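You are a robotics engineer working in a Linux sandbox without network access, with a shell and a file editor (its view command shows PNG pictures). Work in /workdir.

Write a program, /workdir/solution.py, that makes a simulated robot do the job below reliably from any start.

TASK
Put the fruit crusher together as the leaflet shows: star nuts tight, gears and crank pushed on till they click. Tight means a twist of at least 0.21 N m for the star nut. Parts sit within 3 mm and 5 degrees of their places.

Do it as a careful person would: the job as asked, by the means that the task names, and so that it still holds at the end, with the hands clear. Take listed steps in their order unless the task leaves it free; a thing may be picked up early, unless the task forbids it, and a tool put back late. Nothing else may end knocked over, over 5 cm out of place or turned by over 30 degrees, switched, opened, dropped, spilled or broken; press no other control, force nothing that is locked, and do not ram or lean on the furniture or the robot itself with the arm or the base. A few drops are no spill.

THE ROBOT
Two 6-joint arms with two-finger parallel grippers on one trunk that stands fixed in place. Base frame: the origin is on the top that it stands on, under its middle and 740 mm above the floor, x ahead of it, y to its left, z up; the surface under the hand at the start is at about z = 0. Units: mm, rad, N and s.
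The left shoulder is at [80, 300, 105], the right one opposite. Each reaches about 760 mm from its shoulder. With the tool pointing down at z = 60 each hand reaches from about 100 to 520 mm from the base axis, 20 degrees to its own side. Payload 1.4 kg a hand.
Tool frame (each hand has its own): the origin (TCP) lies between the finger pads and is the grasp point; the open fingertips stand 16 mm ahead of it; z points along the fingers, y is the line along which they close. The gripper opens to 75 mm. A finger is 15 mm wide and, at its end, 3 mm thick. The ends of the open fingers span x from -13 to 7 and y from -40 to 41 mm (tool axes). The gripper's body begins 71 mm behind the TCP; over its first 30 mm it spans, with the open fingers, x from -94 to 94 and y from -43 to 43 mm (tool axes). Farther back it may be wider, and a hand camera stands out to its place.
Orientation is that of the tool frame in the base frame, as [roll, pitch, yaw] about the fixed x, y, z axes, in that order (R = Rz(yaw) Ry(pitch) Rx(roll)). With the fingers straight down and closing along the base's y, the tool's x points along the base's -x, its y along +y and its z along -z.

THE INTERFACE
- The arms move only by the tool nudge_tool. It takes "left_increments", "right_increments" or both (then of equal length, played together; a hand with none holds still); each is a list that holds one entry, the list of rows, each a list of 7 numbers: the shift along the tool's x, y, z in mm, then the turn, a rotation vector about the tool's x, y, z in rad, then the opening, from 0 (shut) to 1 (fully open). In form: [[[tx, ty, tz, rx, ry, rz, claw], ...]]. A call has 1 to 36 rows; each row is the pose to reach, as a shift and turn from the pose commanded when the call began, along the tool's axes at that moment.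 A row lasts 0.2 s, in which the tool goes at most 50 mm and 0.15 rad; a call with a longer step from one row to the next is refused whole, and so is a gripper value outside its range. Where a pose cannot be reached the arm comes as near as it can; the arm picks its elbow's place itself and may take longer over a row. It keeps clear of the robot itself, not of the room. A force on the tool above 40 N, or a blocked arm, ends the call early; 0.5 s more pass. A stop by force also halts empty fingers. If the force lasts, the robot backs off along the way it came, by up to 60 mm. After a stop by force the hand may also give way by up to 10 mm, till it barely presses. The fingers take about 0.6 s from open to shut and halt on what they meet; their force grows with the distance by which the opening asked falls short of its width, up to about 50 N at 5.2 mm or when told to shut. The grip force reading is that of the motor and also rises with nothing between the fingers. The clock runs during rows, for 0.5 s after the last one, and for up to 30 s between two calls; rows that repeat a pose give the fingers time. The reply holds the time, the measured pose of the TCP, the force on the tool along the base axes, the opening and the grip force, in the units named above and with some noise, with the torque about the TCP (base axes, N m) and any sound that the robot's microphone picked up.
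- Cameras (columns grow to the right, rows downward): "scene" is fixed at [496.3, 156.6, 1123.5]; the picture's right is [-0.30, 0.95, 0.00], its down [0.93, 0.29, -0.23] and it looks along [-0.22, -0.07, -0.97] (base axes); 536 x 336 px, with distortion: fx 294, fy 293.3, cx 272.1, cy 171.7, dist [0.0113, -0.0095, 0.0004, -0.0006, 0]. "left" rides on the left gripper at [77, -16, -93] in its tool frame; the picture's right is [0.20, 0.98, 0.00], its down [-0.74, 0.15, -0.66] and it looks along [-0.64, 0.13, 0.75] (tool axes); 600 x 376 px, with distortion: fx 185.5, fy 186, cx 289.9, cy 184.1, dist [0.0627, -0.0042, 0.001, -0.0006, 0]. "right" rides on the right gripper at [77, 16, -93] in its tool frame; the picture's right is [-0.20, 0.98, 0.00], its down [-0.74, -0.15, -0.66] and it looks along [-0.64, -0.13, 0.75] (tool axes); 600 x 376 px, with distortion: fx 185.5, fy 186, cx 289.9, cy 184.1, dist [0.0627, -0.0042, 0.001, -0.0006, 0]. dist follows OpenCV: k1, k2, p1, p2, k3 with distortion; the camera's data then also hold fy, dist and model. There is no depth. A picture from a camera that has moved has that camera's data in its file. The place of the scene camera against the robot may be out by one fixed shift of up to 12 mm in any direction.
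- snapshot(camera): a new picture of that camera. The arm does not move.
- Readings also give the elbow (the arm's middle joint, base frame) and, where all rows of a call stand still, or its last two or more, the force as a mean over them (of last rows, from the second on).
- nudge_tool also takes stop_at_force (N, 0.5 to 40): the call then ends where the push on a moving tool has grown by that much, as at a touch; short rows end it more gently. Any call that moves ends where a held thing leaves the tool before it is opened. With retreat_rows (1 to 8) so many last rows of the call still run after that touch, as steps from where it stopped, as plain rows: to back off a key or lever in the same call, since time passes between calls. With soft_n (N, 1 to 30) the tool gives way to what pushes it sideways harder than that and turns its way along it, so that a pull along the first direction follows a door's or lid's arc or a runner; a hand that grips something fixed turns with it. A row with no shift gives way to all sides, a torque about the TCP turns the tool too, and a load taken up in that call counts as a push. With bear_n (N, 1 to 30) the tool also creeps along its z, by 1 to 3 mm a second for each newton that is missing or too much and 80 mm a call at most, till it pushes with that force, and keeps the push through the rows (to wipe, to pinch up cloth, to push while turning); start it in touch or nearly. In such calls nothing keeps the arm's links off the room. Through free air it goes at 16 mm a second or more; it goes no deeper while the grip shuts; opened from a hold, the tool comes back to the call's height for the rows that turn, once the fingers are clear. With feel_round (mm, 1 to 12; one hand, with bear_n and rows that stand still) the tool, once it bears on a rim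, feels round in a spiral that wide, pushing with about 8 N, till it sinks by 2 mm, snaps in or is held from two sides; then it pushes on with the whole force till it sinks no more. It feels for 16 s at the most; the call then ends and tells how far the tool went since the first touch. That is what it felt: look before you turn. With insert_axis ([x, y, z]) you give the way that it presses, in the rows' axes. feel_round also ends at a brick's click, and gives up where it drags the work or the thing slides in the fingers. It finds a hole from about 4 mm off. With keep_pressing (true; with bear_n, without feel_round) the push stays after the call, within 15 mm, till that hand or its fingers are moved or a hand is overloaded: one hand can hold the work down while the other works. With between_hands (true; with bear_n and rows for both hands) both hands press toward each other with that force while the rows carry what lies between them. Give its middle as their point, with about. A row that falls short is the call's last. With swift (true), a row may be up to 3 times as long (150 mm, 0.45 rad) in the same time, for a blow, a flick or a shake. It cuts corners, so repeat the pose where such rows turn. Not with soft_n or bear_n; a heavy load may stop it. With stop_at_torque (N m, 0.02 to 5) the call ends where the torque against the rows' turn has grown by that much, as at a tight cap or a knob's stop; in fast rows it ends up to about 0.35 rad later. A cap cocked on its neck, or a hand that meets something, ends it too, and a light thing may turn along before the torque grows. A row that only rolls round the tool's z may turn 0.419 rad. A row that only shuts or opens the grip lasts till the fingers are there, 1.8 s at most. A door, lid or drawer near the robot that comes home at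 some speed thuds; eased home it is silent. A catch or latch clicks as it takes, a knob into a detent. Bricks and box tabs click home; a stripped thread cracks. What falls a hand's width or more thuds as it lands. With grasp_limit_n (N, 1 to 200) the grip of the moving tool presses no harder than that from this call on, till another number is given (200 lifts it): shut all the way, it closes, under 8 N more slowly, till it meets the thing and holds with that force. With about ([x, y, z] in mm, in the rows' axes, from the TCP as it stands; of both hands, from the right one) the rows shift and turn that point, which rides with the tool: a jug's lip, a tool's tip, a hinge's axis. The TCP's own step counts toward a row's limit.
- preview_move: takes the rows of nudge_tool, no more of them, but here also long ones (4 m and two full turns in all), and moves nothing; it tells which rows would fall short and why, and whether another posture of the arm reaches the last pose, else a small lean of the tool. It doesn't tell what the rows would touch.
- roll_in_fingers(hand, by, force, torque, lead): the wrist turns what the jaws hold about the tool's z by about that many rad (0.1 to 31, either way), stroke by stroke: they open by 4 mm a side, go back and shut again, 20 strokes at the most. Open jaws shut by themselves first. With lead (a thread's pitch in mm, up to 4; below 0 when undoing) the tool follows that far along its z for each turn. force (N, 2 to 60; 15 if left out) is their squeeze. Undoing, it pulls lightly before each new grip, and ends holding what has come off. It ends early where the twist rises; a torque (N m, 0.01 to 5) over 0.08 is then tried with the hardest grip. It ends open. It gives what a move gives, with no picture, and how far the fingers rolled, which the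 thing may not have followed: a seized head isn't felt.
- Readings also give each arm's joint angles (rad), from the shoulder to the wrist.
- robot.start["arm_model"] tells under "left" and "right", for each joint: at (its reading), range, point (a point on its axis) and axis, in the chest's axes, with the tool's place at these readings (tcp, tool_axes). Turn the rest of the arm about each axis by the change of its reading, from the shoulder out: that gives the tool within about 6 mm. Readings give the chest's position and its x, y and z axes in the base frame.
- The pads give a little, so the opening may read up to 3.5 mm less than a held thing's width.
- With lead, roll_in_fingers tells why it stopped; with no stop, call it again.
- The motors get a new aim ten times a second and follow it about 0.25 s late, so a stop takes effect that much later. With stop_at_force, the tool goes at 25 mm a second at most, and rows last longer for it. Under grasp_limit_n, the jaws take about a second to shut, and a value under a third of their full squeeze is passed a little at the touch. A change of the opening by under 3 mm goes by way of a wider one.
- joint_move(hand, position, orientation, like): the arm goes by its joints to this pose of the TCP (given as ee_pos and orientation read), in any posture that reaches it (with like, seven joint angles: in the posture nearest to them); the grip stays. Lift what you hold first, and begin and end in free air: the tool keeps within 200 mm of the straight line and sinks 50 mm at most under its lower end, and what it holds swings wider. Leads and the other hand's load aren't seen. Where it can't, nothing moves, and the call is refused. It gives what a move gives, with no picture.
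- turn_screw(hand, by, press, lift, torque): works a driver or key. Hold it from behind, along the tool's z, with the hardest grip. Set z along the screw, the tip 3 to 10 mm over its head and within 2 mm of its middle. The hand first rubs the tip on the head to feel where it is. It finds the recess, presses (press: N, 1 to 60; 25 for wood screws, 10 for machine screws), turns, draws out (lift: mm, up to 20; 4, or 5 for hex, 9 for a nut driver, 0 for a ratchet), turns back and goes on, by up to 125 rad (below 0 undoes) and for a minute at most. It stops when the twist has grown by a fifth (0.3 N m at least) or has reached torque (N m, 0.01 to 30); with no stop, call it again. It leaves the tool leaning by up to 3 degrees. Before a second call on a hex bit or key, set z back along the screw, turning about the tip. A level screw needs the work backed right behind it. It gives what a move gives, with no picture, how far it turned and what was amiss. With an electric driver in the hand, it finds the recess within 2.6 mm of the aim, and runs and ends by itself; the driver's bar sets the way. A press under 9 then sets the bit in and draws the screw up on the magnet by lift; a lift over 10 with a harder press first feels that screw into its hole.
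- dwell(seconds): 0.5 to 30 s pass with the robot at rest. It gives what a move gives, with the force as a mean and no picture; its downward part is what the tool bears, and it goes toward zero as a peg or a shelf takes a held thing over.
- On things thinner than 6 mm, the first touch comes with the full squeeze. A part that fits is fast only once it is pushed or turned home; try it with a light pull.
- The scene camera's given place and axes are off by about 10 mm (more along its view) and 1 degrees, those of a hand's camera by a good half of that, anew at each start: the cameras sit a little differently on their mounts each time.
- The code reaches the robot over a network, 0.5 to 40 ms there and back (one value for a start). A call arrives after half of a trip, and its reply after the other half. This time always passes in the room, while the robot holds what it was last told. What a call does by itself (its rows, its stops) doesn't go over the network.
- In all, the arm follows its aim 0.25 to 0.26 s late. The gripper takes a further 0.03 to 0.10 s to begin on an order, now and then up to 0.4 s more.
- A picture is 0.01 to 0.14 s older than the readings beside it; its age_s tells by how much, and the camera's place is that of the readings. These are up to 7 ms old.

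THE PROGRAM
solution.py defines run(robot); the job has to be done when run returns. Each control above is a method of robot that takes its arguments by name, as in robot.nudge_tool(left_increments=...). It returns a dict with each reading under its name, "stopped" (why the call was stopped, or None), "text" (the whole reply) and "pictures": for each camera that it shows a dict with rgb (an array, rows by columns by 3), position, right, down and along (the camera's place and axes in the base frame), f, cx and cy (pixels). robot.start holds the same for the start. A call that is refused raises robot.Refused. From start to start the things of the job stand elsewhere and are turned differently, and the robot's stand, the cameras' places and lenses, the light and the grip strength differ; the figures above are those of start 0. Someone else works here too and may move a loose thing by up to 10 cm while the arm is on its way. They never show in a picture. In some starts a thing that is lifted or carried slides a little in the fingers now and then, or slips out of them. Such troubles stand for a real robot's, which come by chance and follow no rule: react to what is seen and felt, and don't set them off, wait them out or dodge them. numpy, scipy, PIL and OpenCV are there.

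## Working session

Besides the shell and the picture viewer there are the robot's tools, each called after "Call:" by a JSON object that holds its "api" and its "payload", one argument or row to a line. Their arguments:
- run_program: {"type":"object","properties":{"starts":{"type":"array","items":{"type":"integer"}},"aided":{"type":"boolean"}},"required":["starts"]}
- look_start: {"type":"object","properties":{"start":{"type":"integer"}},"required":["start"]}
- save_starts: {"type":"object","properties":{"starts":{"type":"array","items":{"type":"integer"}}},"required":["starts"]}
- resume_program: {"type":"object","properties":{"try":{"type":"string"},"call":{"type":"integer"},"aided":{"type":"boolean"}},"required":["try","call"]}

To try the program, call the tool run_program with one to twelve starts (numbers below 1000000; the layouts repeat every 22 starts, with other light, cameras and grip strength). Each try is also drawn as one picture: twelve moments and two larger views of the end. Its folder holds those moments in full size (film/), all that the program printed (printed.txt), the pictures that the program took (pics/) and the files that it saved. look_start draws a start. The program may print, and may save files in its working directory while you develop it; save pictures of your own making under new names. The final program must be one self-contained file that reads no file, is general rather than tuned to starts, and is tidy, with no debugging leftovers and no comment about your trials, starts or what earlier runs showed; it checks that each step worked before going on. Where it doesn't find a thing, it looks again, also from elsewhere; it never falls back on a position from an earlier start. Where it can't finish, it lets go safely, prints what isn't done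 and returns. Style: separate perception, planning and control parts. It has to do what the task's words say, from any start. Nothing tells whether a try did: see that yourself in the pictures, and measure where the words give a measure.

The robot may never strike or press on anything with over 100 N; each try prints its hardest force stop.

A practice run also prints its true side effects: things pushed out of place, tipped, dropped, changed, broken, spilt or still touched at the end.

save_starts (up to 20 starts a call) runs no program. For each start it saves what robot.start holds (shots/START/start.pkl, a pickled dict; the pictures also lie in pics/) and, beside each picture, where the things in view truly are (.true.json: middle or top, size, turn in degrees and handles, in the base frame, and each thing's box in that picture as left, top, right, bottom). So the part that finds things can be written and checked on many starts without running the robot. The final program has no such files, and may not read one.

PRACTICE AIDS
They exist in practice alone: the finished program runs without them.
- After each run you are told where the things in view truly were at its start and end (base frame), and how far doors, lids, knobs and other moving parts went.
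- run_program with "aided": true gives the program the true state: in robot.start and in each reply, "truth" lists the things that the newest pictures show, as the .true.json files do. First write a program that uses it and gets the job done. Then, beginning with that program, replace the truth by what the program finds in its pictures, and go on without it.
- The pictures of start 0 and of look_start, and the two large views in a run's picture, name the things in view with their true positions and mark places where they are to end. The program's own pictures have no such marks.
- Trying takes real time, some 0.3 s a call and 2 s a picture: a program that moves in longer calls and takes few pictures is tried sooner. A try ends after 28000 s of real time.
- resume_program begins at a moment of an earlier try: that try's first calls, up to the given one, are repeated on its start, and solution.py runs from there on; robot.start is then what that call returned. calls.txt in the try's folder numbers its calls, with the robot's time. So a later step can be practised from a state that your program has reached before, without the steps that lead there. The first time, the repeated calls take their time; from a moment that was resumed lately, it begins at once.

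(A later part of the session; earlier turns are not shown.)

```bash
cd /workdir; cat src/l_plans.py src/m_arms.py
```

```text
# ======================================================================
# Planning II: which hand takes a part, how, and where it is put down on the way
# ======================================================================

BACK_OFF, LIFT, HOVER = 35.0, 30.0, 5.0
PICK_PLAYS, DROP_PLAYS = (8.0, 4.0), (3.5, 2.0)
HOP_COST = 3.0
FIRST_TURN, STROKE_PLAY = 35 * DEG, 4.0


class Station:
    """Equivalent poses in which a part is taken or left, and what each grip of each hand costs there.

    The costs start as cheap guesses; the full check is made only for those that a plan relies on.
    """

    def __init__(self, spaces, grips, poses, extra=0.0, way_out=LIFT * Z, plays=DROP_PLAYS):
        self.spaces, self.grips, self.poses, self.way_out, self.choices = spaces, grips, poses, way_out, plays
        self.tools = poses[:, None] @ np.array([grip.tool for grip in grips])
        self.costs = np.array([self.guess(space) for space in spaces]) + np.reshape(extra, (-1, 1))
        self.plays = {}

    def guess(self, space):
        hand = space.hand
        costs = np.maximum(awkwardness(hand, hand.motors_for(self.tools)),
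                           awkwardness(hand, hand.motors_for(moved(self.tools, self.way_out))))
        tools = self.tools[np.isfinite(costs)]
        lowest = space.height(apply(tools, np.vstack([HAND_HULL, hand.camera_shape.corners[8::2]]))).min(-1)
        costs[np.isfinite(costs)] += np.where(lowest > -3, 0.5 * (1 + tools[:, 2, 2]), np.inf)
        return costs

    def carried(self, variant, grip):
        """Tool poses that are passed with the part in the hand."""
        return np.array([moved(self.tools[variant, grip], self.way_out * k) for k in (0.3, 0.6, 1)])

    def check(self, arm, variant, grip):
        space, tool, width = self.spaces[arm], self.tools[variant, grip], self.grips[grip].width
        hand, leeway = space.hand, self.grips[grip].leeway
        backing = hand.motors_for(np.array([moved(tool @ shift(z=-back), up * Z)
                                            for back, up in ((0, 0), (12, 0), (BACK_OFF, 0), (BACK_OFF, 25))]))
        carrying = hand.motors_for(self.carried(variant, grip))
        best = np.inf, 0.0
        if hand.room(np.vstack([backing[:3], carrying])).min() > 0.03 and hand.room(backing[3]) > -0.1:
            for extra, play in enumerate(self.choices):
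                if extra < best[0]:
                    beside, above = map(np.min, space.clearance(backing, min(width + 2 * play, FULL_GAP), fine=True))
                    if above + leeway > 1.0:
                        best = min(best, (extra + crowding(beside + leeway) + 1.5 * max(1 - above / 6, 0) ** 2, play))
        if best[0] < np.inf:
            best = best[0] + crowding(space.clearance(carrying, width, fine=True)[0].min() + leeway) / 2, best[1]
        self.costs[arm, variant, grip] += best[0]
        self.plays[arm, variant, grip] = best[1]


class StudStation(Station):
    """A nut has to be turned onto its stud before it is let go."""

    def carried(self, variant, grip):
        turning = self.poses[variant] @ rot_z(-FIRST_TURN * np.array([0.5, 1])) @ self.grips[grip].tool
        return np.vstack([super().carried(variant, grip), moved(turning, 0.6 * self.way_out)])


def crowding(clearance):
    return 4 * max(1 - clearance / 8, 0) ** 2 if clearance > 0.3 else np.inf


def wrist_levers(hand, tools, points, direction):
    """With what lever a force along the direction at each point bends the wrist of a hand at each tool pose."""
    links = hand.links_at(np.nan_to_num(hand.motors_for(tools)))
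    return np.linalg.norm([(np.cross(points - link[..., :3, 3], direction) * link[..., :3, axis]).sum(-1)
                           for link, axis in zip(links[3:], (1, 0, 2))], axis=0)


@dataclass
class Hop:
    """One carry: the hand takes the part at source with the grip and leaves it at target."""
    hand: Hand
    grip: Grip
    source: np.ndarray
    target: np.ndarray
    pick_play: float
    drop_play: float
    final: bool
    cost: float


def cheapest_chain(first, rests, last, most_hops):
    """The cheapest carries from first to last by way of rests, as (cost, [(from, to, arm, grip)])."""
    grip_costs = np.array([grip.cost for grip in first.grips]) + HOP_COST
    takes, leaves = [first] + [take for _, take in rests], [leave for leave, _ in rests] + [last]
    taking = np.array([(s.costs.min(1) + grip_costs).ravel() for s in takes])
    leaving = np.array([s.costs.min(1).ravel() for s in leaves])
    reached, history, best = np.r_[0, np.full(len(rests), np.inf)], [], (np.inf, [])
    for _ in range(most_hops):
        holding = reached[:, None] + taking
        arriving = holding.min(0) + leaving
        history.append((holding.argmin(0), arriving.argmin(1)))
        if arriving[-1].min() < best[0]:
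            chain, to = [], len(rests)
            for sources, holds in reversed(history):
                chain.insert(0, (takes[sources[holds[to]]], leaves[to], *divmod(holds[to], len(first.grips))))
                to = sources[holds[to]] - 1
            best = arriving[-1].min(), chain
        reached = np.r_[np.inf, arriving[:-1].min(1)]
    return best


def checked_chain(first, rests, last, most_hops):
    """The first carry of the cheapest chain that stands the full check, or None."""
    for _ in range(1500):
        cost, chain = cheapest_chain(first, rests, last, most_hops)
        if not chain:
            return None
        uses = [(station, arm, station.costs[arm, :, grip].argmin(), grip)
                for source, target, arm, grip in chain for station in (source, target)]
        doubtful = [use for use in uses if use[1:] not in use[0].plays]
        if not doubtful:
            (source, arm, start, grip), (target, _, end, _) = uses[:2]
            return Hop(source.spaces[arm].hand, first.grips[grip], source.poses[start], target.poses[end],
                       source.plays[arm, start, grip], target.plays[arm, end, grip], target is last, cost)
        doubtful[0][0].check(*doubtful[0][1:])
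    return None


class Planner:
    def __init__(self, world):
        self.world = world

    def seat_station(self, spaces, grips, seat):
        kind, frame = seat.kind, self.world.frame.pose
        outward = frame[:3, :3] @ seat.outward
        poses, extra = frame @ seat.local @ kind.symmetries, 0.0
        if kind is DISH:
            leans = np.array([6, 8, 11])
            poses = np.array([turned(p, -lean * DEG * p[:3, 1], apply(p, (kind.shape.low[0] + 3, 0, 0)))
                              for p in poses for lean in leans])
            extra = np.tile(leans / 5, 2)
        elif kind in (WHITE_ROLLER, BLACK_ROLLER):
            drops = np.array([0, 5, 9])
            poses, extra = np.vstack([moved(poses, drop * Z) for drop in drops]), np.repeat(drops / 4, len(poses))
        elif kind in (NUT, CRANK):
            poses = poses[0] @ rot_z(np.arange(24) * PI / 12)
            extra = (1 + poses[:, 2, 0]) * (kind is CRANK)
        station = (StudStation if kind is NUT else Station)(spaces, grips, poses, extra, outward * (seat.travel + HOVER))
        station.costs[..., [not grip.mounts for grip in grips]] = np.inf
        if seat.clicks:
            station.costs += [wrist_levers(space.hand, station.tools, poses[0, :3, 3], outward) / 30 for space in spaces]
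        return station

    def free_spots(self, space, part):
        """Places on the board with room around them: near the part, and near some within easy reach."""
        board, reach = self.world.board, part.shape.radius
        half = board.shape.high[:2] - max(0.8 * reach, 35)
        spots = apply(board.pose, grid(np.linspace(-half[0], half[0], 14), np.linspace(-half[1], half[1], 38), 15))
        room = space.distances(spots, 150.0) - reach
        wishes = [part.middle[:2], (430, 0), (400, 220), (400, -220), (260, 380), (260, -380)]
        picks = {np.argmin(np.linalg.norm(spots[:, :2] - wish, axis=1) + 6 * np.maximum(55 - room, 0)) for wish in wishes}
        return [spots[k, :2] for k in sorted(picks) if room[k] > 12]

    def rest_stations(self, spaces, grips, part):
        """Pairs of stations, for leaving the part on the board and for taking it up again."""
        kind, pairs = part.kind, []
        rests = kind.rests[:2] if kind is NUT and part.pose[2, 2] < -0.5 else kind.rests[:1]
        tilts = [0.0] + [sign * kind.teeter * share for share in (0.5, 1) for sign in SIGNS if kind.teeter]
        for spot, rest in itertools.product(self.free_spots(spaces[0], part), rests):
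            yaws = np.arange(0, 2 * PI / (kind.symmetry if rest[2, 2] > 0.9 else 1) - 0.01, PI / 6)
            for yaw in yaws:
                leans = [(abs(t), turn(t * axis) @ rest) for t in tilts for axis in ((X, Y) if t else (X,))]
                poses = np.array([kind.standing(rot_z(yaw) @ lean, *spot, BOARD_TOP) for _, lean in leans])
                extra = np.repeat([5 * tilt for tilt, _ in leans], kind.symmetry) + norm(spot - part.middle[:2]) / 600
                pairs.append((Station(spaces, grips, (poses[:, None] @ kind.symmetries).reshape(-1, 4, 4), extra),
                              Station(spaces, grips, poses[0] @ kind.symmetries, 0.2, plays=PICK_PLAYS)))
        return pairs

    def first_station(self, spaces, part):
        """Where the part is now; in a hand, the grip that it is held with is the only one to begin with."""
        hand, kind = self.world.holder(part), part.kind
        if not hand:
            return Station(spaces, kind.grips, part.pose @ kind.symmetries, plays=PICK_PLAYS)
        actual = Grip(inverse(part.local), hand.grip.width, 1.0, hand.grip.mounts, leeway=1.5)
        station, use = Station(spaces, kind.grips + [actual], part.pose[None]), (self.world.hands.index(hand), 0, len(kind.grips))
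        station.costs[:] = np.inf
        station.costs[use] = station.plays[use] = 0.0
        return station

    def next_hop(self, part, seat):
        """The first carry on the part's way to its seat."""
        spaces = [Space(self.world, hand, ignore=[part], other_arm=False) for hand in self.world.hands]
        first = self.first_station(spaces, part)
        last = self.seat_station(spaces, first.grips, seat)
        hop = checked_chain(first, [], last, 1)
        if not hop or hop.cost > 3 * HOP_COST:
            hop = checked_chain(first, self.rest_stations(spaces, first.grips, part), last, 4) or hop
        if not hop:
            raise Setback(f"no way to take the {part.kind.name} to its seat")
        return hop


@dataclass
class Stroke:
    """A hand's turn of a nut: from this pose of the tool in the seat's axes, clockwise by the angle."""
    hand: Hand
    tool: np.ndarray
    angle: float
    worth: float


def best_stroke(world, seat):
    """The longest turn that a hand can give the nut all the way down its stud."""
    yaws, strokes = -np.arange(72) * 5 * DEG, []
    for hand, depth, lean in itertools.product(world.hands, (9, 12), range(0, 36, 5)):
        space, fits = Space(world, hand, ignore=[seat.part], other_arm=False), np.ones(len(yaws), bool)
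        tools = rot_z(yaws) @ shift(z=NUT_TOP - depth / 2) @ rot_y(PI - lean * DEG) @ shift(1, 0, depth / 2 - 16)
        for out in (0, seat.travel):
            motors = hand.motors_for(world.frame.pose @ seat.local @ moved(tools, out * Z))
            fits &= hand.room(motors) > 0.04
            if fits.any():
                fits[fits] = space.clearance(motors[fits], NUT_WIDTH + 2 * STROKE_PLAY, fine=True)[0] > 2
        for first in np.flatnonzero(fits):
            angle = (np.argmin(np.r_[np.roll(fits, -first)[:25], False]) - 1) * 5 * DEG
            strokes.append(Stroke(hand, tools[first], angle, angle * (1 + depth / 30 - lean / 100)))
    best = max(strokes, key=lambda stroke: stroke.worth, default=None)
    if not best or best.angle < 10 * DEG:
        raise Setback("no room to turn the star nut")
    return best


def view_for(space, points, distances, lowest=35 * DEG, taste=None, through=()):
    """Joint angles from which the hand's camera sees the points beside its fingers, with little travel, or None.

    taste gives a cost for directions from the points to the camera; the sight lines may pass through some things.
    """
    hand, rng, count = space.hand, np.random.default_rng(2), 12000
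    points = np.atleast_2d(points)
    swing = -hand.side * yaw_of(points.mean(0) - arm_foot(hand.side))
    postures = rng.uniform([swing - 0.5, 0, 0, 0.9, 0.4, -2], [swing + 0.5, 0, 0, 3.3, 2.75, 2], (count, 6))
    cameras = hand.tool_at(postures) @ hand.camera.local
    rays = np.c_[rng.uniform(-0.55, 0.55, count), rng.uniform(-0.6, -0.15, count), np.ones(count)]
    outward, distance = -unit(np.einsum("nij,nj->ni", cameras[:, :3, :3], rays)), rng.uniform(*distances, count)
    cameras[:, :3, 3] = points.mean(0) + outward * distance[:, None]
    motors = hand.motors_for(cameras @ inverse(hand.camera.local))
    costs = awkwardness(hand, motors) + sweep(hand.motors, motors) / 500 + distance / 60 + (taste(outward) if taste else 0)
    costs[outward[:, 2] < math.sin(lowest)] = np.inf
    order = np.argsort(np.nan_to_num(costs, nan=np.inf))[:np.isfinite(costs).sum()]
    blinds = [(thing.shape, thing.pose) for thing in space.world.things if thing.known and thing not in through]
    for (shape, placed), point in itertools.product(blinds + space.world.other(hand).bodies(), points):
        back = inverse(placed)
        margin = min(3.0, shape.outside_by(apply(back, point[None]))[0] - 0.5)
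        order = order[~shape.hides(apply(back, point), apply(back, cameras[order, :3, 3]), margin)]
    for first in range(0, min(len(order), 600), 30):
        some = motors[order[first:first + 30]]
        some = some[space.free(some, hand.gap, hand.held) > 22]
        if len(some):
            return some[0]
    return None
# ======================================================================
# Control I: moving the soft arms
# ======================================================================

STIFFNESS = np.array([80, 80, 80, 10, 10, 10]) * 1e3
FRICTION_LAG = np.array([4.5, 12, 9, 7, 7.5, 6.5]) * 1e-3
OWN_DROOP = np.array([0, -2.5, 0, 0, 0, 0]) * 1e-3
PARKED = np.array([-0.5, -0.3, 1.6, 1.3, PI / 2, 0])


def motor_angles(reply, hand):
    """The joint readings, refined by the finer reading of the tool's place."""
    angles = np.array(reply[hand.name + "_joint angles"])[[0, 1, 3, 4, 5, 6]]
    jacobian = tool_jacobian(hand.side, angles)[:3]
    miss = np.array(reply[hand.name + "_ee_pos"]) - forward(hand.side, angles)[:3, 3]
    return angles + jacobian.T @ np.linalg.solve(jacobian @ jacobian.T + 1e5 * np.eye(3), miss)


def play(arms, aims, openings=None, **options):
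    """Runs each of the arms through its aims, a row for each, all in step; returns the last reply.

    The first arm's fingers follow the openings, one for each aim.
    """
    sides, pace = [arm.hand.side for arm in arms], 2.8 if "swift" in options else 1.0
    stops = [np.array([arm.aim for arm in arms]), *np.clip(np.stack(aims, 1), JOINT_LOW + 0.005, JOINT_HIGH - 0.005)]
    rows, claws = [], []
    for last, aim, opening in zip(stops, stops[1:], openings or itertools.repeat(arms[0].opening)):
        strides = [np.divide(difference(forward(side, a), forward(side, b)), (44, 0.13)) for side, a, b in zip(sides, last, aim)]
        rows += list(np.linspace(last, aim, int(np.max(strides) / pace) + 2)[1:])
        claws += [[opening] + [arm.opening for arm in arms[1:]]] * (len(rows) - len(claws))
    rows, claws = np.array(rows), np.array(claws)
    while len(rows):
        twists = np.array([[to_twist(t) for t in inverse(forward(side, arm.aim)) @ forward(side, rows[:36, k])]
                           for k, (arm, side) in enumerate(zip(arms, sides))])
        count = (np.maximum.accumulate(np.linalg.norm(twists[..., 3:], axis=2).max(0)) < 2.6).sum()
        reply = arms[0].robot.nudge_tool(**{arm.hand.name + "_increments": [np.c_[twists[k], claws[:36, k]][:count].tolist()]
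                                            for k, arm in enumerate(arms)}, **options)
        arms[0].on_reply(reply)
        astray = reply["stopped"] or "out of reach" in reply["text"] or "bear_n" in options
        for arm, aim, claw in zip(arms, rows[count - 1], claws[count - 1]):
            arm.aim, arm.aim_is_sure = (arm.hand.motors, False) if astray else (aim, arm.aim_is_sure)
            arm.opening = float(claw)
        rows, claws = ([], []) if astray else (rows[count:], claws[count:])
    return reply


class Arm:
    """Commands one arm. The aim is what its joints are told; they trail it by their friction and their load."""

    def __init__(self, robot, hand, on_reply):
        self.robot, self.hand, self.on_reply = robot, hand, on_reply
        self.direction, self.droop, self.opening = np.zeros(6), OWN_DROOP.copy(), 1.0
        self.read(robot.start)
        self.aim, self.aim_is_sure = hand.motors, False

    def read(self, reply):
        self.hand.read(motor_angles(reply, self.hand), self.direction)
        self.hand.gap = reply[self.hand.name + "_finger_gap"]
        self.force, self.torque = (np.array(reply[self.hand.name + key]) for key in ("_wrist_force", "_ft_torque"))

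    def make_aim_sure(self):
        """After a stop the robot sets the aim by itself; this sets it to a known one. Needs free air."""
        if not self.aim_is_sure:
            aim = np.clip(self.hand.motors, JOINT_LOW + 0.02, JOINT_HIGH - 0.02)
            tool = forward(self.hand.side, aim)
            self.on_reply(self.robot.joint_move(
                hand=self.hand.name, position=tool[:3, 3].tolist(),
                orientation=Rotation.from_matrix(tool[:3, :3]).as_euler("xyz").tolist()))
            self.aim, self.aim_is_sure = aim, True

    def play(self, aims, **options):
        return play([self], [aims], **options)

    def give(self, motors, force, point, torque=(0, 0, 0)):
        """How far the aim must lie beyond the joints for the hand to press with a force at a point, and a torque."""
        wrench = np.r_[force, np.cross(point, force) + torque]
        return wrench @ adjoint(self.hand.base) @ joint_screws(self.hand.side, motors + self.hand.errors) / STIFFNESS

    def unloaded(self, motors):
        """The aim at which the joints rest at these angles with no pull on them."""
        held = self.hand.held
        if not held:
            return motors + self.droop
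        middle = apply(self.hand.tool_at(motors) @ held.local, held.shape.middle)
        return motors + self.droop + self.give(motors, held.kind.weight * Z, middle)

    def lead(self, path):
        """The aims that draw the joints along the path against their friction."""
        aims, last = [], self.hand.motors.copy()
        for motors in path:
            moving = np.abs(motors - last) > 0.002
            self.direction = np.where(moving, np.sign(motors - last), self.direction)
            last = np.where(moving, motors, last)
            aims.append(self.unloaded(motors) + FRICTION_LAG * self.direction)
        return aims

    def glide(self, path, **options):
        """Follows the path through free air."""
        aims = self.lead(path)
        if self.play(aims + aims[-1:], **options)["stopped"]:
            raise Setback(f"the {self.hand.name} arm was stopped on its way")

    def travel(self, stops):
        """Goes through the stops by its joints, easing into the last."""
        self.make_aim_sure()
        path, last = [], self.hand.motors
        for stop in stops:
            path += list(np.linspace(last, stop, int(sweep(last, stop) / (40 if self.hand.held else 55)) + 2)[1:])
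            last = stop
        before = path[-2] if len(path) > 1 else self.hand.motors
        self.glide(path[:-1] + [before + share * (last - before) for share in (0.7, 0.92, 1.0)])

    def joints_for(self, tools):
        path = self.hand.motors_for(np.array([self.hand.eased(tool) for tool in tools]))
        if not ((path > JOINT_LOW - 0.02) & (path < JOINT_HIGH + 0.02)).all():
            raise Setback(f"the {self.hand.name} arm cannot reach that far")
        return path

    def straight(self, tool, step):
        """Joint angles along the straight line from where the tool is to this pose."""
        start = self.hand.tool.pose
        distance, angle = difference(start, tool)
        count = int(max(distance / step, angle / 0.08)) + 1
        return self.joints_for([between(start, tool, (k + 1) / count) for k in range(count)])

    def line(self, tool, step=10.0):
        self.glide(self.straight(tool, step))

    def pressing(self, path, force, point, torque=(0, 0, 0), begin=0.0):
        """The aims for the path while a force at a point, given in the tool's axes, builds up from a share of it."""
        count = int((1 - begin) * norm(force) / 4) + 1
        path = list(path) + [path[-1]] * max(count - len(path), 0)
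        shares = np.minimum(begin + (1 - begin) * np.arange(1, len(path) + 1) / count, 1)
        return [aim + share * self.give(motors, force, apply(self.hand.tool_at(motors), point), torque)
                for aim, motors, share in zip(self.lead(path), path, shares)]

    def press(self, path, force, point, torque=(0, 0, 0), begin=0.0):
        aims = self.pressing(path, force, point, torque, begin)
        return self.play(aims + aims[-1:])

    def relax(self):
        """Eases the aim back to where the joints are, so that the hand presses on nothing."""
        aim = self.unloaded(self.hand.motors)
        self.play(np.linspace(self.aim, aim, int(sweep(self.aim, aim) / 15) + 2)[1:])

    def settle(self, tool, tolerance=1.2, tries=4, point=(0, 0, 10), free=np.zeros(3)):
        """Corrects until the point, given in the tool's axes, is within the tolerance, but for the free direction.

        Returns by how much it still misses.
        """
        for count in range(tries + 1):
            miss = apply(tool, point) - apply(self.hand.tool.pose, point)
            aside = miss - 0.8 * free * (miss @ free)
            if count == tries or norm(aside) < tolerance and difference(tool, self.hand.tool.pose)[1] < 0.8 * DEG:
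                return norm(aside)
            wanted = self.straight(moved(tool, aside - miss), np.inf)[-1]
            error, rest = wanted - self.hand.motors, self.unloaded(wanted)
            moving, onward = np.abs(error) > 0.0018, np.sign(error) == self.direction
            self.direction = np.where(moving, np.sign(error), self.direction)
            aim = np.where(moving, np.where(onward, self.aim + error, rest + FRICTION_LAG * self.direction), self.aim)
            slack = FRICTION_LAG * [2, 2, 2, 4, 4, 4] + (0.0 if self.aim_is_sure else 0.02)
            self.play([np.clip(aim, rest - slack, rest + slack)] * 2)

    def set_gap(self, gap, **options):
        self.opening = float(np.clip(gap / FULL_GAP, 0, 1))
        self.play([self.aim] * 2, **options)
```

```bash
cd /workdir; cat src/n_handling.py src/o_mounting.py src/o_nuts.py src/p_scout.py src/q_job.py
```

```text
# ======================================================================
# Control II: looking, taking, carrying and putting down
# ======================================================================

class Missing(Setback):
    """A part is not where it was believed to be."""

    def __init__(self, part, message):
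        super().__init__(f"the {part.kind.name} {message}")
        self.part = part


class Handler:
    def __init__(self, robot):
        self.robot, self.world = robot, World()
        self.arms = {hand: Arm(robot, hand, self.read) for hand in self.world.hands}
        self.eyes = Eyes(robot, self.world)

    def read(self, reply):
        for arm in self.arms.values():
            arm.read(reply)

    def go(self, hand, motors, gap=FULL_GAP):
        """Moves through free air; empty fingers open to the gap on the way."""
        arm = self.arms[hand]
        if not np.isfinite(motors).all():
            raise Setback(f"the {hand.name} arm cannot reach that far")
        stops = Space(self.world, hand).route(hand.motors, motors, hand.gap if hand.held else gap, hand.held)
        if not hand.held:
            arm.opening = min(gap / FULL_GAP, 1.0)
        arm.travel(stops)

    def park(self, hand):
        if sweep(hand.motors, PARKED) > 60:
            self.go(hand, PARKED)

    def look(self, hand):
        """Takes a picture and learns from it where the frame is."""
        picture, frame = self.eyes.picture(hand), self.world.frame
        for thing in self.world.things:
            if thing is frame or thing.kind is HOPPER and thing.parent is frame:
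                self.eyes.follow(picture, thing)
        return picture

    def watch(self, hand, part):
        """Takes a picture and learns from it where the part is."""
        if hand.held is part:
            if hand.gap < hand.grip.width - 6:
                raise Missing(part, "has left the fingers")
            self.world.belief.loosen(part, part.about_parent(spread((0.4, 0.02, 0.4), (0.1, 1.0, 0.1))))
            slack = part.about_parent(spread((5, 0.3, 5), (2, 14, 2)))
        else:
            slack = part.about_middle(part.pose, spread((7, 7, 1), (3, 3, 12)))
        if not self.eyes.follow(self.look(hand), part, slack):
            raise Missing(part, "is not seen in the hand" if hand.held is part else "is not where it was")

    def witness(self, hand, part, points, taste):
        """Lets the other hand look at the part and the points, and tells whether it saw the part."""
        other = self.world.other(hand)
        motors = view_for(Space(self.world, other), points, (110, 300), 0.0, taste, [part])
        if motors is not None:
            self.go(other, motors)
        return motors is not None and self.eyes.follow(self.look(other), part)

    def check_steady(self, part, before, millimetres, degrees):
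        """Plans no longer hold if the part lies too far from where it lay before, in its parent's axes."""
        distance, angle = difference(before @ shift(*part.shape.middle), part.local @ shift(*part.shape.middle))
        if distance > millimetres or angle > degrees * DEG:
            raise Setback(f"the {part.kind.name} lies {distance:.0f} mm and {angle / DEG:.0f} degrees from where it did")

    def reach(self, hand, part, hold, gap):
        """Brings the fingers, open to the gap, round the part; hold is the tool's pose in its axes."""
        arm, planned = self.arms[hand], part.local
        self.park(self.world.other(hand))
        self.go(hand, hand.motors_for(hand.eased(part.pose @ hold @ shift(z=-BACK_OFF))), gap)
        self.watch(hand, part)
        self.check_steady(part, planned, 6, 12)
        poised = hand.eased(part.pose @ hold @ shift(z=4 - BACK_OFF))
        if arm.settle(poised, 2.5, 2, free=poised[:3, 2]) > 5:
            raise Setback(f"the {hand.name} hand does not get in line with the {part.kind.name}")
        arm.line(part.pose @ hold @ shift(z=-12))
        self.watch(hand, part)
        arm.line(part.pose @ hold, 5)
        if arm.settle(part.pose @ hold) > 4:
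            raise Setback(f"the {hand.name} hand does not get round the {part.kind.name}")

    def take(self, hop, part):
        """Grips the part and lifts it."""
        hand, arm = hop.hand, self.arms[hop.hand]
        hold = inverse(part.pose) @ hop.source @ hop.grip.tool
        self.reach(hand, part, hold, hop.grip.width + 2 * hop.pick_play)
        arm.set_gap(0, grasp_limit_n=200)
        if abs(hand.gap + 1.0 - hop.grip.width) > 4:
            raise Setback(f"the fingers closed to {hand.gap:.0f} mm on the {part.kind.name}")
        x, _, z, _, pitch, _ = to_twist(inverse(hand.tool.pose) @ part.pose @ hold)
        part.put(hand.tool, hand.tool.pose @ shift(x, 0, z) @ rot_y(pitch) @ inverse(hop.grip.tool), np.zeros((6, 6)))
        self.world.belief.loosen(part, part.about_parent(spread((1.2, 0.4, 1.2), (1.2, 2.5, 1.2))))
        hand.held, hand.grip = part, hop.grip
        arm.line(moved(hand.tool.pose, LIFT * Z))
        self.watch(hand, part)

    def carry(self, hand, target):
        """Brings what the hand holds to a pose in free air."""
        part, gripped = hand.held, hand.held.local
        self.park(self.world.other(hand))
        self.go(hand, hand.motors_for(target @ inverse(gripped)))
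        self.watch(hand, part)
        self.check_steady(part, gripped, 3 + part.shape.radius / 20, 6)

    def let_go(self, hand, play, placed, covariance, parent=None):
        """Opens the fingers a little and draws them back; the part is expected to end at placed."""
        part, arm = hand.held, self.arms[hand]
        part.put(parent, placed, part.about_middle(placed, covariance))
        hand.held = None
        arm.set_gap(hand.gap + 2 + 2 * play)
        arm.line(hand.tool.pose @ shift(z=-BACK_OFF), 8)
        self.watch(hand, part)

    def set_down(self, hop):
        """Leaves the part on the board, to take it up in another way."""
        hand, arm, part = hop.hand, self.arms[hop.hand], hop.hand.held
        self.carry(hand, moved(hop.target, LIFT * Z))
        arm.line(moved(hop.target, 6 * Z) @ inverse(part.local), 8)
        arm.line(moved(hop.target, -3 * Z) @ inverse(part.local), 3)
        arm.relax()
        self.let_go(hand, hop.drop_play, part.kind.at_rest(part.pose, BOARD_TOP), spread((3, 3, 0.5), (1.5, 1.5, 8)))

    def back_off(self, hand):
        """Gets a hand out of whatever it may be touching."""
        arm = self.arms[hand]
        arm.relax()
        if not hand.held and arm.opening == 0:
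            arm.set_gap(hand.gap + 10)
        if Space(self.world, hand).free(hand.motors[None], hand.gap, hand.held)[0] < 12:
            way = moved(hand.tool.pose, 25 * Z) if hand.held else hand.tool.pose @ shift(z=-25)
            if hand.room(hand.motors_for(way)) > -0.02:
                arm.line(way, 8)
# ======================================================================
# Control III: bringing a part onto its seat
# ======================================================================

class Fitting:
    """Lowers the part that a hand holds onto its seat."""

    BITE = 4.0

    def __init__(self, handler, hop, seat):
        self.handler, self.seat, self.play, self.frame = handler, seat, hop.drop_play, handler.world.frame
        self.hand, self.arm, self.part = hop.hand, handler.arms[hop.hand], hop.hand.held
        self.goal = inverse(self.frame.pose) @ hop.target
        self.spare = (self.goal - seat.local)[:3, 3] @ seat.outward

    @property
    def outward(self):
        return self.frame.pose[:3, :3] @ self.seat.outward

    @property
    def out(self):
        """How far the part still has to go."""
        return (inverse(self.frame.pose) @ self.part.pose - self.seat.local)[:3, 3] @ self.seat.outward

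    def target(self, out):
        """The part's pose when it is that far out of its seat."""
        return self.frame.pose @ moved(self.goal, (out - self.spare) * self.seat.outward)

    def tool(self, out):
        return self.target(out) @ inverse(self.part.local)

    def look(self):
        self.handler.watch(self.hand, self.part)

    def push(self, out, force, step):
        return self.arm.press(self.arm.straight(self.tool(out), step), -force * self.outward, self.part.local[:3, 3])

    def approach(self):
        self.handler.carry(self.hand, self.target(self.seat.travel + 20))

    def align(self):
        self.arm.line(self.tool(self.seat.travel + HOVER), 6)
        self.look()
        self.arm.settle(self.tool(self.seat.travel + HOVER - 1), 0.8, 3, self.part.local[:3, 3], self.outward)

    def feel(self):
        axis = self.hand.tool.pose[:3, :3].T @ -self.outward
        self.arm.play([self.arm.aim] * 3, bear_n=5, feel_round=3, insert_axis=axis.tolist())

    def withdraw(self):
        self.arm.line(self.tool(self.seat.travel + 12), 4)
        self.arm.make_aim_sure()

    def enter(self):
        """Gets the part past the rim of its seat, feeling round for the way in if need be."""
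        for _ in range(3):
            self.align()
            self.push(self.seat.travel - 2 * self.BITE, 1, 2)
            if self.out > self.seat.travel - self.BITE:
                self.feel()
            if self.out < self.seat.travel - self.BITE:
                return
            self.withdraw()
            self.look()
        raise Setback(f"the {self.seat.name} does not go in")

    def bring_home(self):
        self.push(self.spare - 2, 2 * (self.spare < 1), 5)
        self.arm.relax()

    def release(self):
        turns = self.frame.pose @ self.seat.local @ self.part.kind.symmetries
        seated = max(turns, key=lambda t: np.trace(t[:3, :3].T @ self.part.pose[:3, :3]))
        self.seat.part = self.part
        self.handler.let_go(self.hand, self.play, seated, spread(1.2, 1.5), self.frame)

    def run(self):
        self.approach()
        self.enter()
        self.bring_home()
        self.release()


class DishFitting(Fitting):
    def enter(self):
        self.align()
        self.arm.line(self.tool(20), 12)
        self.look()


FITTINGS = {DISH: DishFitting}
class Tightening:
    """Runs a nut that has caught its thread down the stud, stroke by stroke, and tightens it.

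    The grip is light on the way down, so that the pads slip when the nut comes to its seat.
    """

    LIGHT_GRIP = 1.1

    def __init__(self, handler, seat):
        self.handler, self.seat, self.nut, self.frame = handler, seat, seat.part, handler.world.frame
        self.stroke = best_stroke(handler.world, seat)
        self.hand, self.arm = self.stroke.hand, handler.arms[self.stroke.hand]
        self.trim, self.out = np.zeros(3), seat.travel - 1

    def tool(self, angle):
        """The tool's pose when it has turned that far into the stroke."""
        return self.frame.pose @ self.seat.local @ shift(z=self.out) @ rot_z(-angle) @ self.stroke.tool

    def aims(self, angles):
        return self.arm.lead(self.arm.joints_for([moved(self.tool(angle), self.trim) for angle in angles]))

    @property
    def twist(self):
        """The torque with which the nut holds against the hand, with the joints' friction."""
        lever = (self.hand.tool.pose[:3, 3] - self.nut.middle) / 1000
        return (self.arm.torque + np.cross(lever, self.arm.force))[2]

    def strokes(self, count, squeeze):
        angles = np.linspace(0, self.stroke.angle, int(self.stroke.angle / 0.33) + 2)
        back, forth = self.aims(angles[-2::-1]), self.aims(angles[1:])
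        wide, narrow = (NUT_WIDTH + 2 * STROKE_PLAY) / FULL_GAP, (NUT_WIDTH - squeeze) / FULL_GAP
        aims = [self.arm.aim] + (back + back[-1:] * 2 + forth + forth[-1:] * 2) * count
        openings = ([wide] * (len(back) + 2) + [narrow] * (len(forth) + 2)) * count
        self.arm.play(aims[:-1], openings=openings, swift=True)
        self.out = max(self.out - count * PITCH * self.stroke.angle / (2 * PI), 0)
        self.trim += 0.6 * (self.tool(self.stroke.angle) - self.hand.tool.pose)[2, 3] * Z

    def run(self):
        self.handler.reach(self.hand, self.nut, inverse(self.nut.pose) @ self.tool(0), NUT_WIDTH + 2 * STROKE_PLAY)
class Scout:
    def __init__(self, handler):
        self.handler = handler

    def find(self, parts):
        pass
# ======================================================================
# The job
# ======================================================================

class Job:
    def __init__(self, robot):
        self.robot, self.handler, self.seats = robot, Handler(robot), leaflet()
        self.world = self.handler.world
        self.parts = [self.world.add(seat.kind) for seat in self.seats]
        self.planner, self.scout = Planner(self.world), Scout(self.handler)

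    def choose(self, seat):
        """The part for the seat, and its next carry."""
        used = [other.part for other in self.seats]
        spare = [part for part in self.parts if part.kind is seat.kind and part not in used]
        spare = [part for part in spare if self.world.holder(part)] or spare
        self.scout.find(spare)
        options, trouble = [], Setback(f"the {seat.name} is nowhere to be seen")
        for part in (part for part in spare if part.known):
            try:
                options.append((self.planner.next_hop(part, seat), part))
            except Setback as setback:
                trouble = setback
        if not options:
            raise trouble
        return min(options, key=lambda option: option[0].cost)

    def advance(self, seat):
        hop, part = self.choose(seat)
        if not hop.hand.held:
            self.handler.take(hop, part)
        elif hop.final:
            FITTINGS.get(seat.kind, Fitting)(self.handler, hop, seat).run()
        else:
            self.handler.set_down(hop)

    def recover(self, setback):
        print(setback)
        if isinstance(setback, Missing):
            part, hand = setback.part, self.world.holder(setback.part)
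            if hand:
                hand.held = None
            for seat in self.seats:
                seat.part = None if seat.part is part else seat.part
            part.put(None, part.pose, np.zeros((6, 6)))
            part.known = False
        for hand in self.world.hands:
            if sweep(hand.motors, PARKED) > 60:
                self.handler.back_off(hand)

    def fill(self, seat):
        for _ in range(20):
            if seat.part:
                return True
            try:
                self.advance(seat)
            except Setback as setback:
                self.recover(setback)
        return False
```

```bash
cd /workdir; cat dev/harness.py dev/x2.py dev/x4.py dev/build.py dev/mock.py dev/ed.py
```

```text
# ---------------------------------------------------------------- development harness
import pickle, time, traceback, os
np.set_printoptions(precision=1, suppress=True, linewidth=200)
LOGF = None
def log(*a):
    global LOGF
    if LOGF is None: LOGF = open('log.txt', 'w')
    print(f'{CLOCK[0]:6.1f}', *a, file=LOGF, flush=True)
LIMIT = [1500, 2400]; T0 = time.time(); CLOCK = [0.0]; COUNT = {'calls': 0, 'pics': 0}; TRUTH = [None]
class Spy:
    def __init__(s, robot): s.robot = robot; s.start = robot.start; s.Refused = robot.Refused; s.f = open('replies.pkl', 'wb'); pickle.dump(('start', {}, robot.start), s.f); s.last = robot.start
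    def __getattr__(s, name):
        def call(**kw):
            if CLOCK[0] > LIMIT[0] or time.time() - T0 > LIMIT[1]: raise SystemError('time cap')
            r = getattr(s.robot, name)(**kw); COUNT['calls'] += 1
            if name == 'snapshot': COUNT['pics'] += 1; TRUTH[0] = r.get('truth')
            else: s.last = r
            CLOCK[0] = r.get('clock', CLOCK[0])
            keep = dict(r)
            if 'pictures' in r: keep['pictures'] = {k: dict(p, rgb=cv2.imencode('.png', p['rgb'], [cv2.IMWRITE_PNG_COMPRESSION, 1])[1]) for k, p in r['pictures'].items()}
            pickle.dump((name, kw, keep), s.f); s.f.flush()
            odd = [l for l in r['text'].split('\n') if not l.startswith(('clock', 'left', 'right', 'chest', 'taken'))]
            if odd or r['stopped']: log(f"   #{COUNT['calls']} {name}:", r['stopped'], *odd)
            return r
        return call
def tw(a, b): return to_twist(inverse(a) @ b) * [1, 1, 1, 1 / DEG, 1 / DEG, 1 / DEG]
def overlay(picture, shape, placed, covers, name, text):
    c = Contour(picture, shape, placed, covers, 1200)
    mid = c.pixels.mean(0) if len(c.pixels) else picture.size / 2
    half = int(np.clip(1.25 * np.abs(c.pixels - mid).max() if len(c.pixels) else 200, 30, 200)); sc = 160 / half
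    M = np.array([[sc, 0, 160 - sc * mid[0]], [0, sc, 160 - sc * mid[1]]])
    im = cv2.warpAffine(((picture.image / 255).clip(0, 1) ** .65 * 255).astype(np.uint8)[:, :, ::-1].copy(), M, (320, 320), flags=cv2.INTER_CUBIC)
    for p in c.pixels @ M[:, :2].T + M[:, 2]: cv2.circle(im, (int(p[0] + .5), int(p[1] + .5)), 0, (255, 255, 0), -1)
    cv2.putText(im, text, (3, 14), 0, .45, (0, 255, 255), 1); os.makedirs('ov', exist_ok=True); cv2.imwrite(f'ov/{name}.jpg', im)
_follow = Eyes.follow; _sight = Eyes.sight; SIGHTS = []
def sight(self, *a, **k): SIGHTS.append(_sight(self, *a, **k)); return SIGHTS[-1]
def follow(self, picture, thing, *a, **k):
    m = shift(*thing.shape.middle); e = thing.pose @ m; cam = picture.pose; SIGHTS.clear(); seen = _follow(self, picture, thing, *a, **k)
    s = max(SIGHTS, key=lambda s: s.score + .07 * (s is SIGHTS[0]))
    if s.length > 0:
        n = thing.kind.name.split()[-1]; d = cam @ s.placed @ m
        log(f"   p{COUNT['pics']} {n} e{s.edges:.2f} t{s.tint:.2f} sh{s.share:.2f} len{s.length:.0f} d", d[:3, 3] - e[:3, 3], rotation_vector(d @ inverse(e)) / DEG, '' if s is SIGHTS[0] else f'WIDE from {SIGHTS[0].score:.2f}', '' if seen else 'UNSEEN')
        overlay(picture, thing.shape, s.placed, self.covers(picture, thing), f"{COUNT['pics']:03d}_{n}", f"p{COUNT['pics']} {n} {s.edges:.2f} {s.tint:.2f}")
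    return seen
Eyes.sight = sight; Eyes.follow = follow
KN = {'pulp dish': DISH, 'bearing': BEARING, 'long-shafted roller': WHITE_ROLLER, 'short-shafted roller': BLACK_ROLLER, 'hopper': HOPPER, 'star nut': NUT, 'white gear': WHITE_GEAR, 'black gear': BLACK_GEAR, 'crank': CRANK}
def pose_from_truth(t):
    n = t['name']; k = KN[n]; c = t['centre']; yaw = t['yaw'] * DEG; tilt = t['tilt']; R = rot_z(yaw)
    if 'roller' in n: R = R @ rot_x(-PI / 2)
    elif n in ('pulp dish', 'hopper'): R = R @ rot_z(-PI / 2)
    elif n == 'crank': R = R @ (rot_y(14 * DEG) if tilt < 45 else rot_x(PI / 2))
    elif n == 'bearing' and tilt > 45: R = R @ (rot_y(PI / 2) if t['foot_top_z'][1] - t['foot_top_z'][0] < 21 else rot_x(PI / 2))
    elif n == 'star nut': R = R @ rot_x(tilt * DEG) @ rot_z(.19)
    elif 'gear' in n: R = rot_y(tilt * DEG * (1 if c[0] > 330 else -1)) @ R
    return moved(R, np.array(c) - apply(R, k.shape.middle))
def truth_near(thing):
    c = [t for t in TRUTH[0] or [] if KN.get(t['name']) is thing.kind]
    if not c: return None
    t = min(c, key=lambda t: norm(t['centre'] - thing.middle)); f = [x['centre'] for x in TRUTH[0] if x['name'] == 'crusher frame']
    return (np.array(t['centre']) - (f[0] if f else 0) + ([0, 0, 58] if f else 0), t['yaw'], t['tilt'])
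def put_truth(p, t):
    T = pose_from_truth(t); flat = t['tilt'] in (0, 90, 180)
    p.put(None, T, p.about_middle(T, spread((1.5, 1.5, .3 if flat else 1.5), (.3, .3, 3) if flat else 4)))
def aided_find(S, parts):
    H = S.handler; W = H.world
    for p in parts:
        for cam in ('scene', 'left', 'right'):
            if p.known: break
            H.robot.snapshot(camera=cam)
            c = [t for t in TRUTH[0] if KN.get(t['name']) is p.kind and all(norm(o.middle - t['centre']) > 15 for o in W.things if o.known and o.kind is p.kind)]
            if c: put_truth(p, c[0]); log('aided find', c[0])
def aided_start(J, truth):
    H = J.handler; W = H.world; tr = {t['name']: t for t in truth}; F = tr['crusher frame']['centre']; Scout.find = aided_find
    W.board.put(None, shift(*tr['crusher board']['centre'][:2], 12), spread((2, 2, .01), (.01, .01, .2))); W.frame.put(None, shift(F[0], F[1], 12), spread((.3, .3, .05), (.03, .03, .1)))
    for t in truth:
        if t['name'] in KN: put_truth([p for p in J.parts if p.kind is KN[t['name']] and not p.known][0], t)
    for hand in W.hands:
        H.park(W.other(hand)); pic = H.eyes.picture(hand); log('fingers', H.eyes.find_own_fingers(hand, pic).score)
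        for toward in ((-.3, hand.side, 1.2), (-1, .2 * hand.side, 1.5), (.2, .5 * hand.side, 1.5)):
            q = view_for(Space(W, hand), apply(W.frame.pose, (0, 0, 70)), (200, 260), taste=lambda d: 3 * np.arccos(d @ unit(toward)), through=[W.frame])
            H.go(hand, q); H.look(hand)
def short_trace():
    import sys; t, e, tb = sys.exc_info(); return ' > '.join(f'{f.name}:{f.lineno}' for f in traceback.extract_tb(tb)[1:]) + f' {t.__name__} {e}'
def guarded(main):
    def run(robot):
        t0 = time.process_time()
        try: main(Spy(robot))
        except Exception: print(short_trace()); log(traceback.format_exc())
        print(f"clock {CLOCK[0]:.0f} cpu {time.process_time() - t0:.0f}", COUNT)
    return run
# ---- checkpoints for resume_program
def _statics():
    S = {}
    for n, v in list(globals().items()):
        if isinstance(v, (type, Kind, Shape)): S[n] = v
        if isinstance(v, Kind):
            S[n + '.shape'] = v.shape
            for i, g in enumerate(v.grips): S[f'{n}.g{i}'] = g
    return S
def save_state(name, robot, obj):
    ids = {id(v): n for n, v in _statics().items()}; ids[id(robot)] = 'robot'
    class P(pickle.Pickler):
        def persistent_id(s, o): return ids.get(id(o))
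    with open(f'state_{name}.pkl', 'wb') as f: P(f).dump(obj)
    log('STATE', name, 'call', COUNT['calls'])
def load_state(path, robot):
    S = _statics(); S['robot'] = robot
    class U(pickle.Unpickler):
        def persistent_load(s, n): return S[n]
    obj = U(open(path, 'rb')).load()
    if hasattr(type(robot.robot), 'sync'): robot.robot.sync(obj[0] if isinstance(obj, tuple) else obj)
    return obj
def traced(cls, names, say):
    for n in names:
        def make(f, n):
            def g(self, *a, **k):
                r = f(self, *a, **k); log(f' {n}', *[x for x in a if isinstance(x, (int, float))], *say(self)); return r
            return g
        if n in vars(cls): setattr(cls, n, make(vars(cls)[n], n))
def fit_say(F):
    r = F.handler.robot.last; n = F.hand.name
    return (inverse(F.frame.pose) @ F.part.pose)[:3, 3] - F.seat.local[:3, 3], rotation_vector(inverse(F.frame.pose) @ F.part.pose @ inverse(F.goal)) / DEG, 'F', np.array(r[n + '_wrist_force']), 'gap', F.hand.gap, truth_near(F.part)
for c in [v for v in list(globals().values()) if isinstance(v, type) and issubclass(v, Fitting)]: traced(c, 'look push align feel enter bring_home release'.split(), fit_say)
_choose = Job.choose; _recover = Job.recover; _take = Handler.take; _settle = Arm.settle
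def choose(J, seat):
    hop, part = _choose(J, seat); T = hop.target @ hop.grip.tool
    log('==', seat.name, hop.hand.name, 'held' if hop.hand.held else 'lies', part.middle, 'grip', hop.grip.tool[:3, 2], hop.grip.tool[:3, 3], 'final' if hop.final else 'rest', T[:3, 3], T[:3, 2], round(hop.cost, 1)); return hop, part
def recover(J, e): log('!! SETBACK', e, short_trace()); _recover(J, e)
def take(H, hop, part): _take(H, hop, part); log(' took gap', hop.hand.gap, 'inhand', tw(inverse(hop.grip.tool), part.local), truth_near(part))
def settle(A, *a, **k):
    n = COUNT['calls']; m = _settle(A, *a, **k); log(f'   settle {m:.1f} in', COUNT['calls'] - n); return m
Job.choose = choose; Job.recover = recover; Handler.take = take; Arm.settle = settle
def main(robot):
    J = Job(robot); aided_start(J, robot.start['truth'])
    for i, seat in enumerate(J.seats[:8]):
        if not J.fill(seat): print('gave up', i); return
        save_state(i, robot, J)
run = guarded(main)
def frame_truth(): return [(t['centre'][:2], t['yaw']) for t in TRUTH[0] if t['name'] == 'crusher frame']
def peek(F, label):
    H = F.handler; o = H.world.other(F.hand); pic = H.look(o); H.eyes.follow(pic, F.part)
    log(label, *fit_say(F), 'T', F.arm.torque.round(2).tolist(), frame_truth())
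def main(robot):
    J, Tg = load_state('/workdir/runs/016_start8/state_end.pkl', robot); H = J.handler; W = J.world; COUNT['calls'] = 380
    arm = Tg.arm; hand = Tg.hand; Tg.out = 1
    arm.set_gap(38); arm.make_aim_sure(); arm.settle(Tg.tool(0)); arm.set_gap(0)
    for a in np.arange(4, 95, 4):
        r = arm.play(Tg.aims([a * DEG] * 2)); H.robot.snapshot(camera='scene')
        log(a, 'hand', (tw(Tg.tool(0), hand.tool.pose)[5]).round(1), 'twist', Tg.twist.round(2), 'F', arm.force, truth_near(Tg.nut), frame_truth())
        if Tg.twist > 1.6 or 'crack' in r['text']: break
    arm.relax(); arm.set_gap(38); arm.line(hand.tool.pose @ shift(z=-25))
    J.seats[8].part.local = J.seats[8].local @ shift(z=1); H.look(hand)
    seat = J.seats[10]
    for _ in range(6):
        hop, part = J.choose(seat)
        if not hop.hand.held: H.take(hop, part)
        elif hop.final: break
        else: H.set_down(hop)
    F = Fitting(H, hop, seat); arm = F.arm; hand = F.hand
    F.approach(); save_state('a', robot, (J, F)); F.align(); log('witness', H.witness(hand, part, [part.pose[:3, 3] - 4 * F.outward], lambda d: 4 * (d @ unit(hand.camera.pose[:3, 3] - part.middle)) ** 2)); peek(F, 'witness')
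    arm.settle(F.tool(seat.travel + 3), 0.6, 4, part.local[:3, 3], F.outward); peek(F, 'settled'); save_state('b', robot, (J, F))
    F.push(seat.travel - 4, 1.5, 1.5); peek(F, 'pushed')
    if F.out > seat.travel - 3: F.feel(); peek(F, 'felt')
    save_state('c', robot, (J, F))
    if F.out < seat.travel - 3:
        F.push(0, 1, 3); peek(F, 'slid'); save_state('d', robot, (J, F))
        for f in (3, 6, 9, 12, 16, 20):
            r = arm.press([hand.motors], -f * F.outward, part.local[:3, 3], begin=.6); peek(F, f'f{f}')
            if 'click' in r['text']: break
run = guarded(main)
# python dev/build.py [experiment.py]  -> solution.py
import glob,sys
s='\n\n'.join(open(f).read().strip('\n')+'\n' for f in sorted(glob.glob('/workdir/src/[a-y]_*.py')))
if len(sys.argv)>1: s+=open('/workdir/dev/harness.py').read()+open(sys.argv[1]).read()
open('/workdir/solution.py','w').write(s)
# crash test: perfect arms, perception bypassed.  python dev/mock.py 13
import sys,pickle,json,os,numpy as np
G={'__name__':'sol'};sys.modules['sol']=type(sys)('sol');G=sys.modules['sol'].__dict__
exec(compile(open('/workdir/solution.py').read(),'/workdir/solution.py','exec'),G);globals().update({k:v for k,v in G.items() if not k.startswith('__')})
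WORLD=[None];_init=World.__init__
def init(s): _init(s);WORLD[0]=s
World.__init__=init
G['fit_shape']=lambda picture,shape,expected,*a,**k: Sighting(expected,np.diag([10,10,10,1e4,1e4,1e4.__float__()]),np.zeros(6),.8,.8,.8,200.)
G['overlay']=lambda *a:None
for v in G.values():
    if isinstance(v,Kind): v.weight=0
class Mock:
    class Refused(Exception): pass
    def __init__(s,n):
        s.start=pickle.load(open(f'/workdir/shots/{n}/start.pkl','rb'));s.start['truth']=json.load(open(f'/workdir/shots/{n}/pics/000_scene.true.json'))['things']
        s.C={h:pose(Rotation.from_euler('xyz',s.start[h+'_orientation']).as_matrix(),s.start[h+'_ee_pos']) for h in SIDES};s.t=0;s.q={h:backward(SIDES[h],s.C[h]) for h in SIDES};s.gap={h:75. for h in SIDES};s.op={h:1. for h in SIDES}
    def sync(s,J):
        WORLD[0]=J.world
        for hand,arm in J.handler.arms.items(): h=hand.name;s.C[h]=forward(hand.side,arm.aim);s.q[h]=hand.motors.copy();s.gap[h]=hand.gap;s.op[h]=arm.opening
    def read(s):
        r={k:v for k,v in s.start.items() if k!='pictures'};r.update(stopped=None,text='clock',clock=s.t)
        for h in SIDES:
            r[h+'_ee_pos']=forward(SIDES[h],s.q[h])[:3,3].tolist();r[h+'_joint angles']=np.insert(s.q[h],2,0).tolist();r[h+'_finger_gap']=s.gap[h]
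        return r
    def joint_move(s,hand,position,orientation): s.C[hand]=pose(Rotation.from_euler('xyz',orientation).as_matrix(),position);s.t+=1;return s.read()
    def dwell(s,seconds): s.t+=seconds;return s.read()
    def snapshot(s,camera): return {'pictures':{camera:s.start['pictures'][camera]},'text':'taken','stopped':None,'truth':s.start['truth']}
    def nudge_tool(s,**kw):
        for h in SIDES:
            if h+'_increments' not in kw: continue
            rows=kw[h+'_increments'][0];assert len(rows)<=36;P=np.eye(4)
            for r in rows:
                D=from_twist(np.array(r[:6]));d,a=difference(P,D);k=3 if kw.get('swift') else 1;assert d<=50*k and a<=.15*k and 0<=r[6]<=1,'step';P=D
                q=backward(SIDES[h],s.C[h]@D);assert ((q>JOINT_LOW)&(q<JOINT_HIGH)).all(),('reach',q)
                s.q[h]=np.clip(s.q[h],q-OWN_DROOP-FRICTION_LAG,q-OWN_DROOP+FRICTION_LAG)
            s.C[h]=s.C[h]@P;s.t+=.2*len(rows)+.5
            if r[6]>0: s.gap[h]=75*r[6]
            elif s.op[h]>0:
                hand=[x for x in WORLD[0].hands if x.name==h][0];T=hand.tool.pose
                c=[(difference(T,t.pose@S@g.tool),g.width) for t in WORLD[0].things if t.known and t.kind.grips and norm(t.middle-T[:3,3])<130 for S in t.kind.symmetries for g in t.kind.grips]
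                s.gap[h]=max(min(c,key=lambda x:x[0][0]+50*x[0][1])[1]-1.5,0) if c else 0
            s.op[h]=r[6]
        return s.read()
os.makedirs('/tmp/mock',exist_ok=True);os.chdir('/tmp/mock')
for n in sys.argv[1:]: G['run'](Mock(int(n)))
def sub(f,a,b):
    f='/workdir/'+f;s=open(f).read();assert s.count(a)==1,(f,s.count(a),a);open(f,'w').write(s.replace(a,b))
def cut(f,a,b,new):
    f='/workdir/'+f;s=open(f).read();assert s.count(a)==1,(f,s.count(a),a);i=s.index(a);j=s.index(b,i) if b else len(s);open(f,'w').write(s[:i]+new+s[j:])
```

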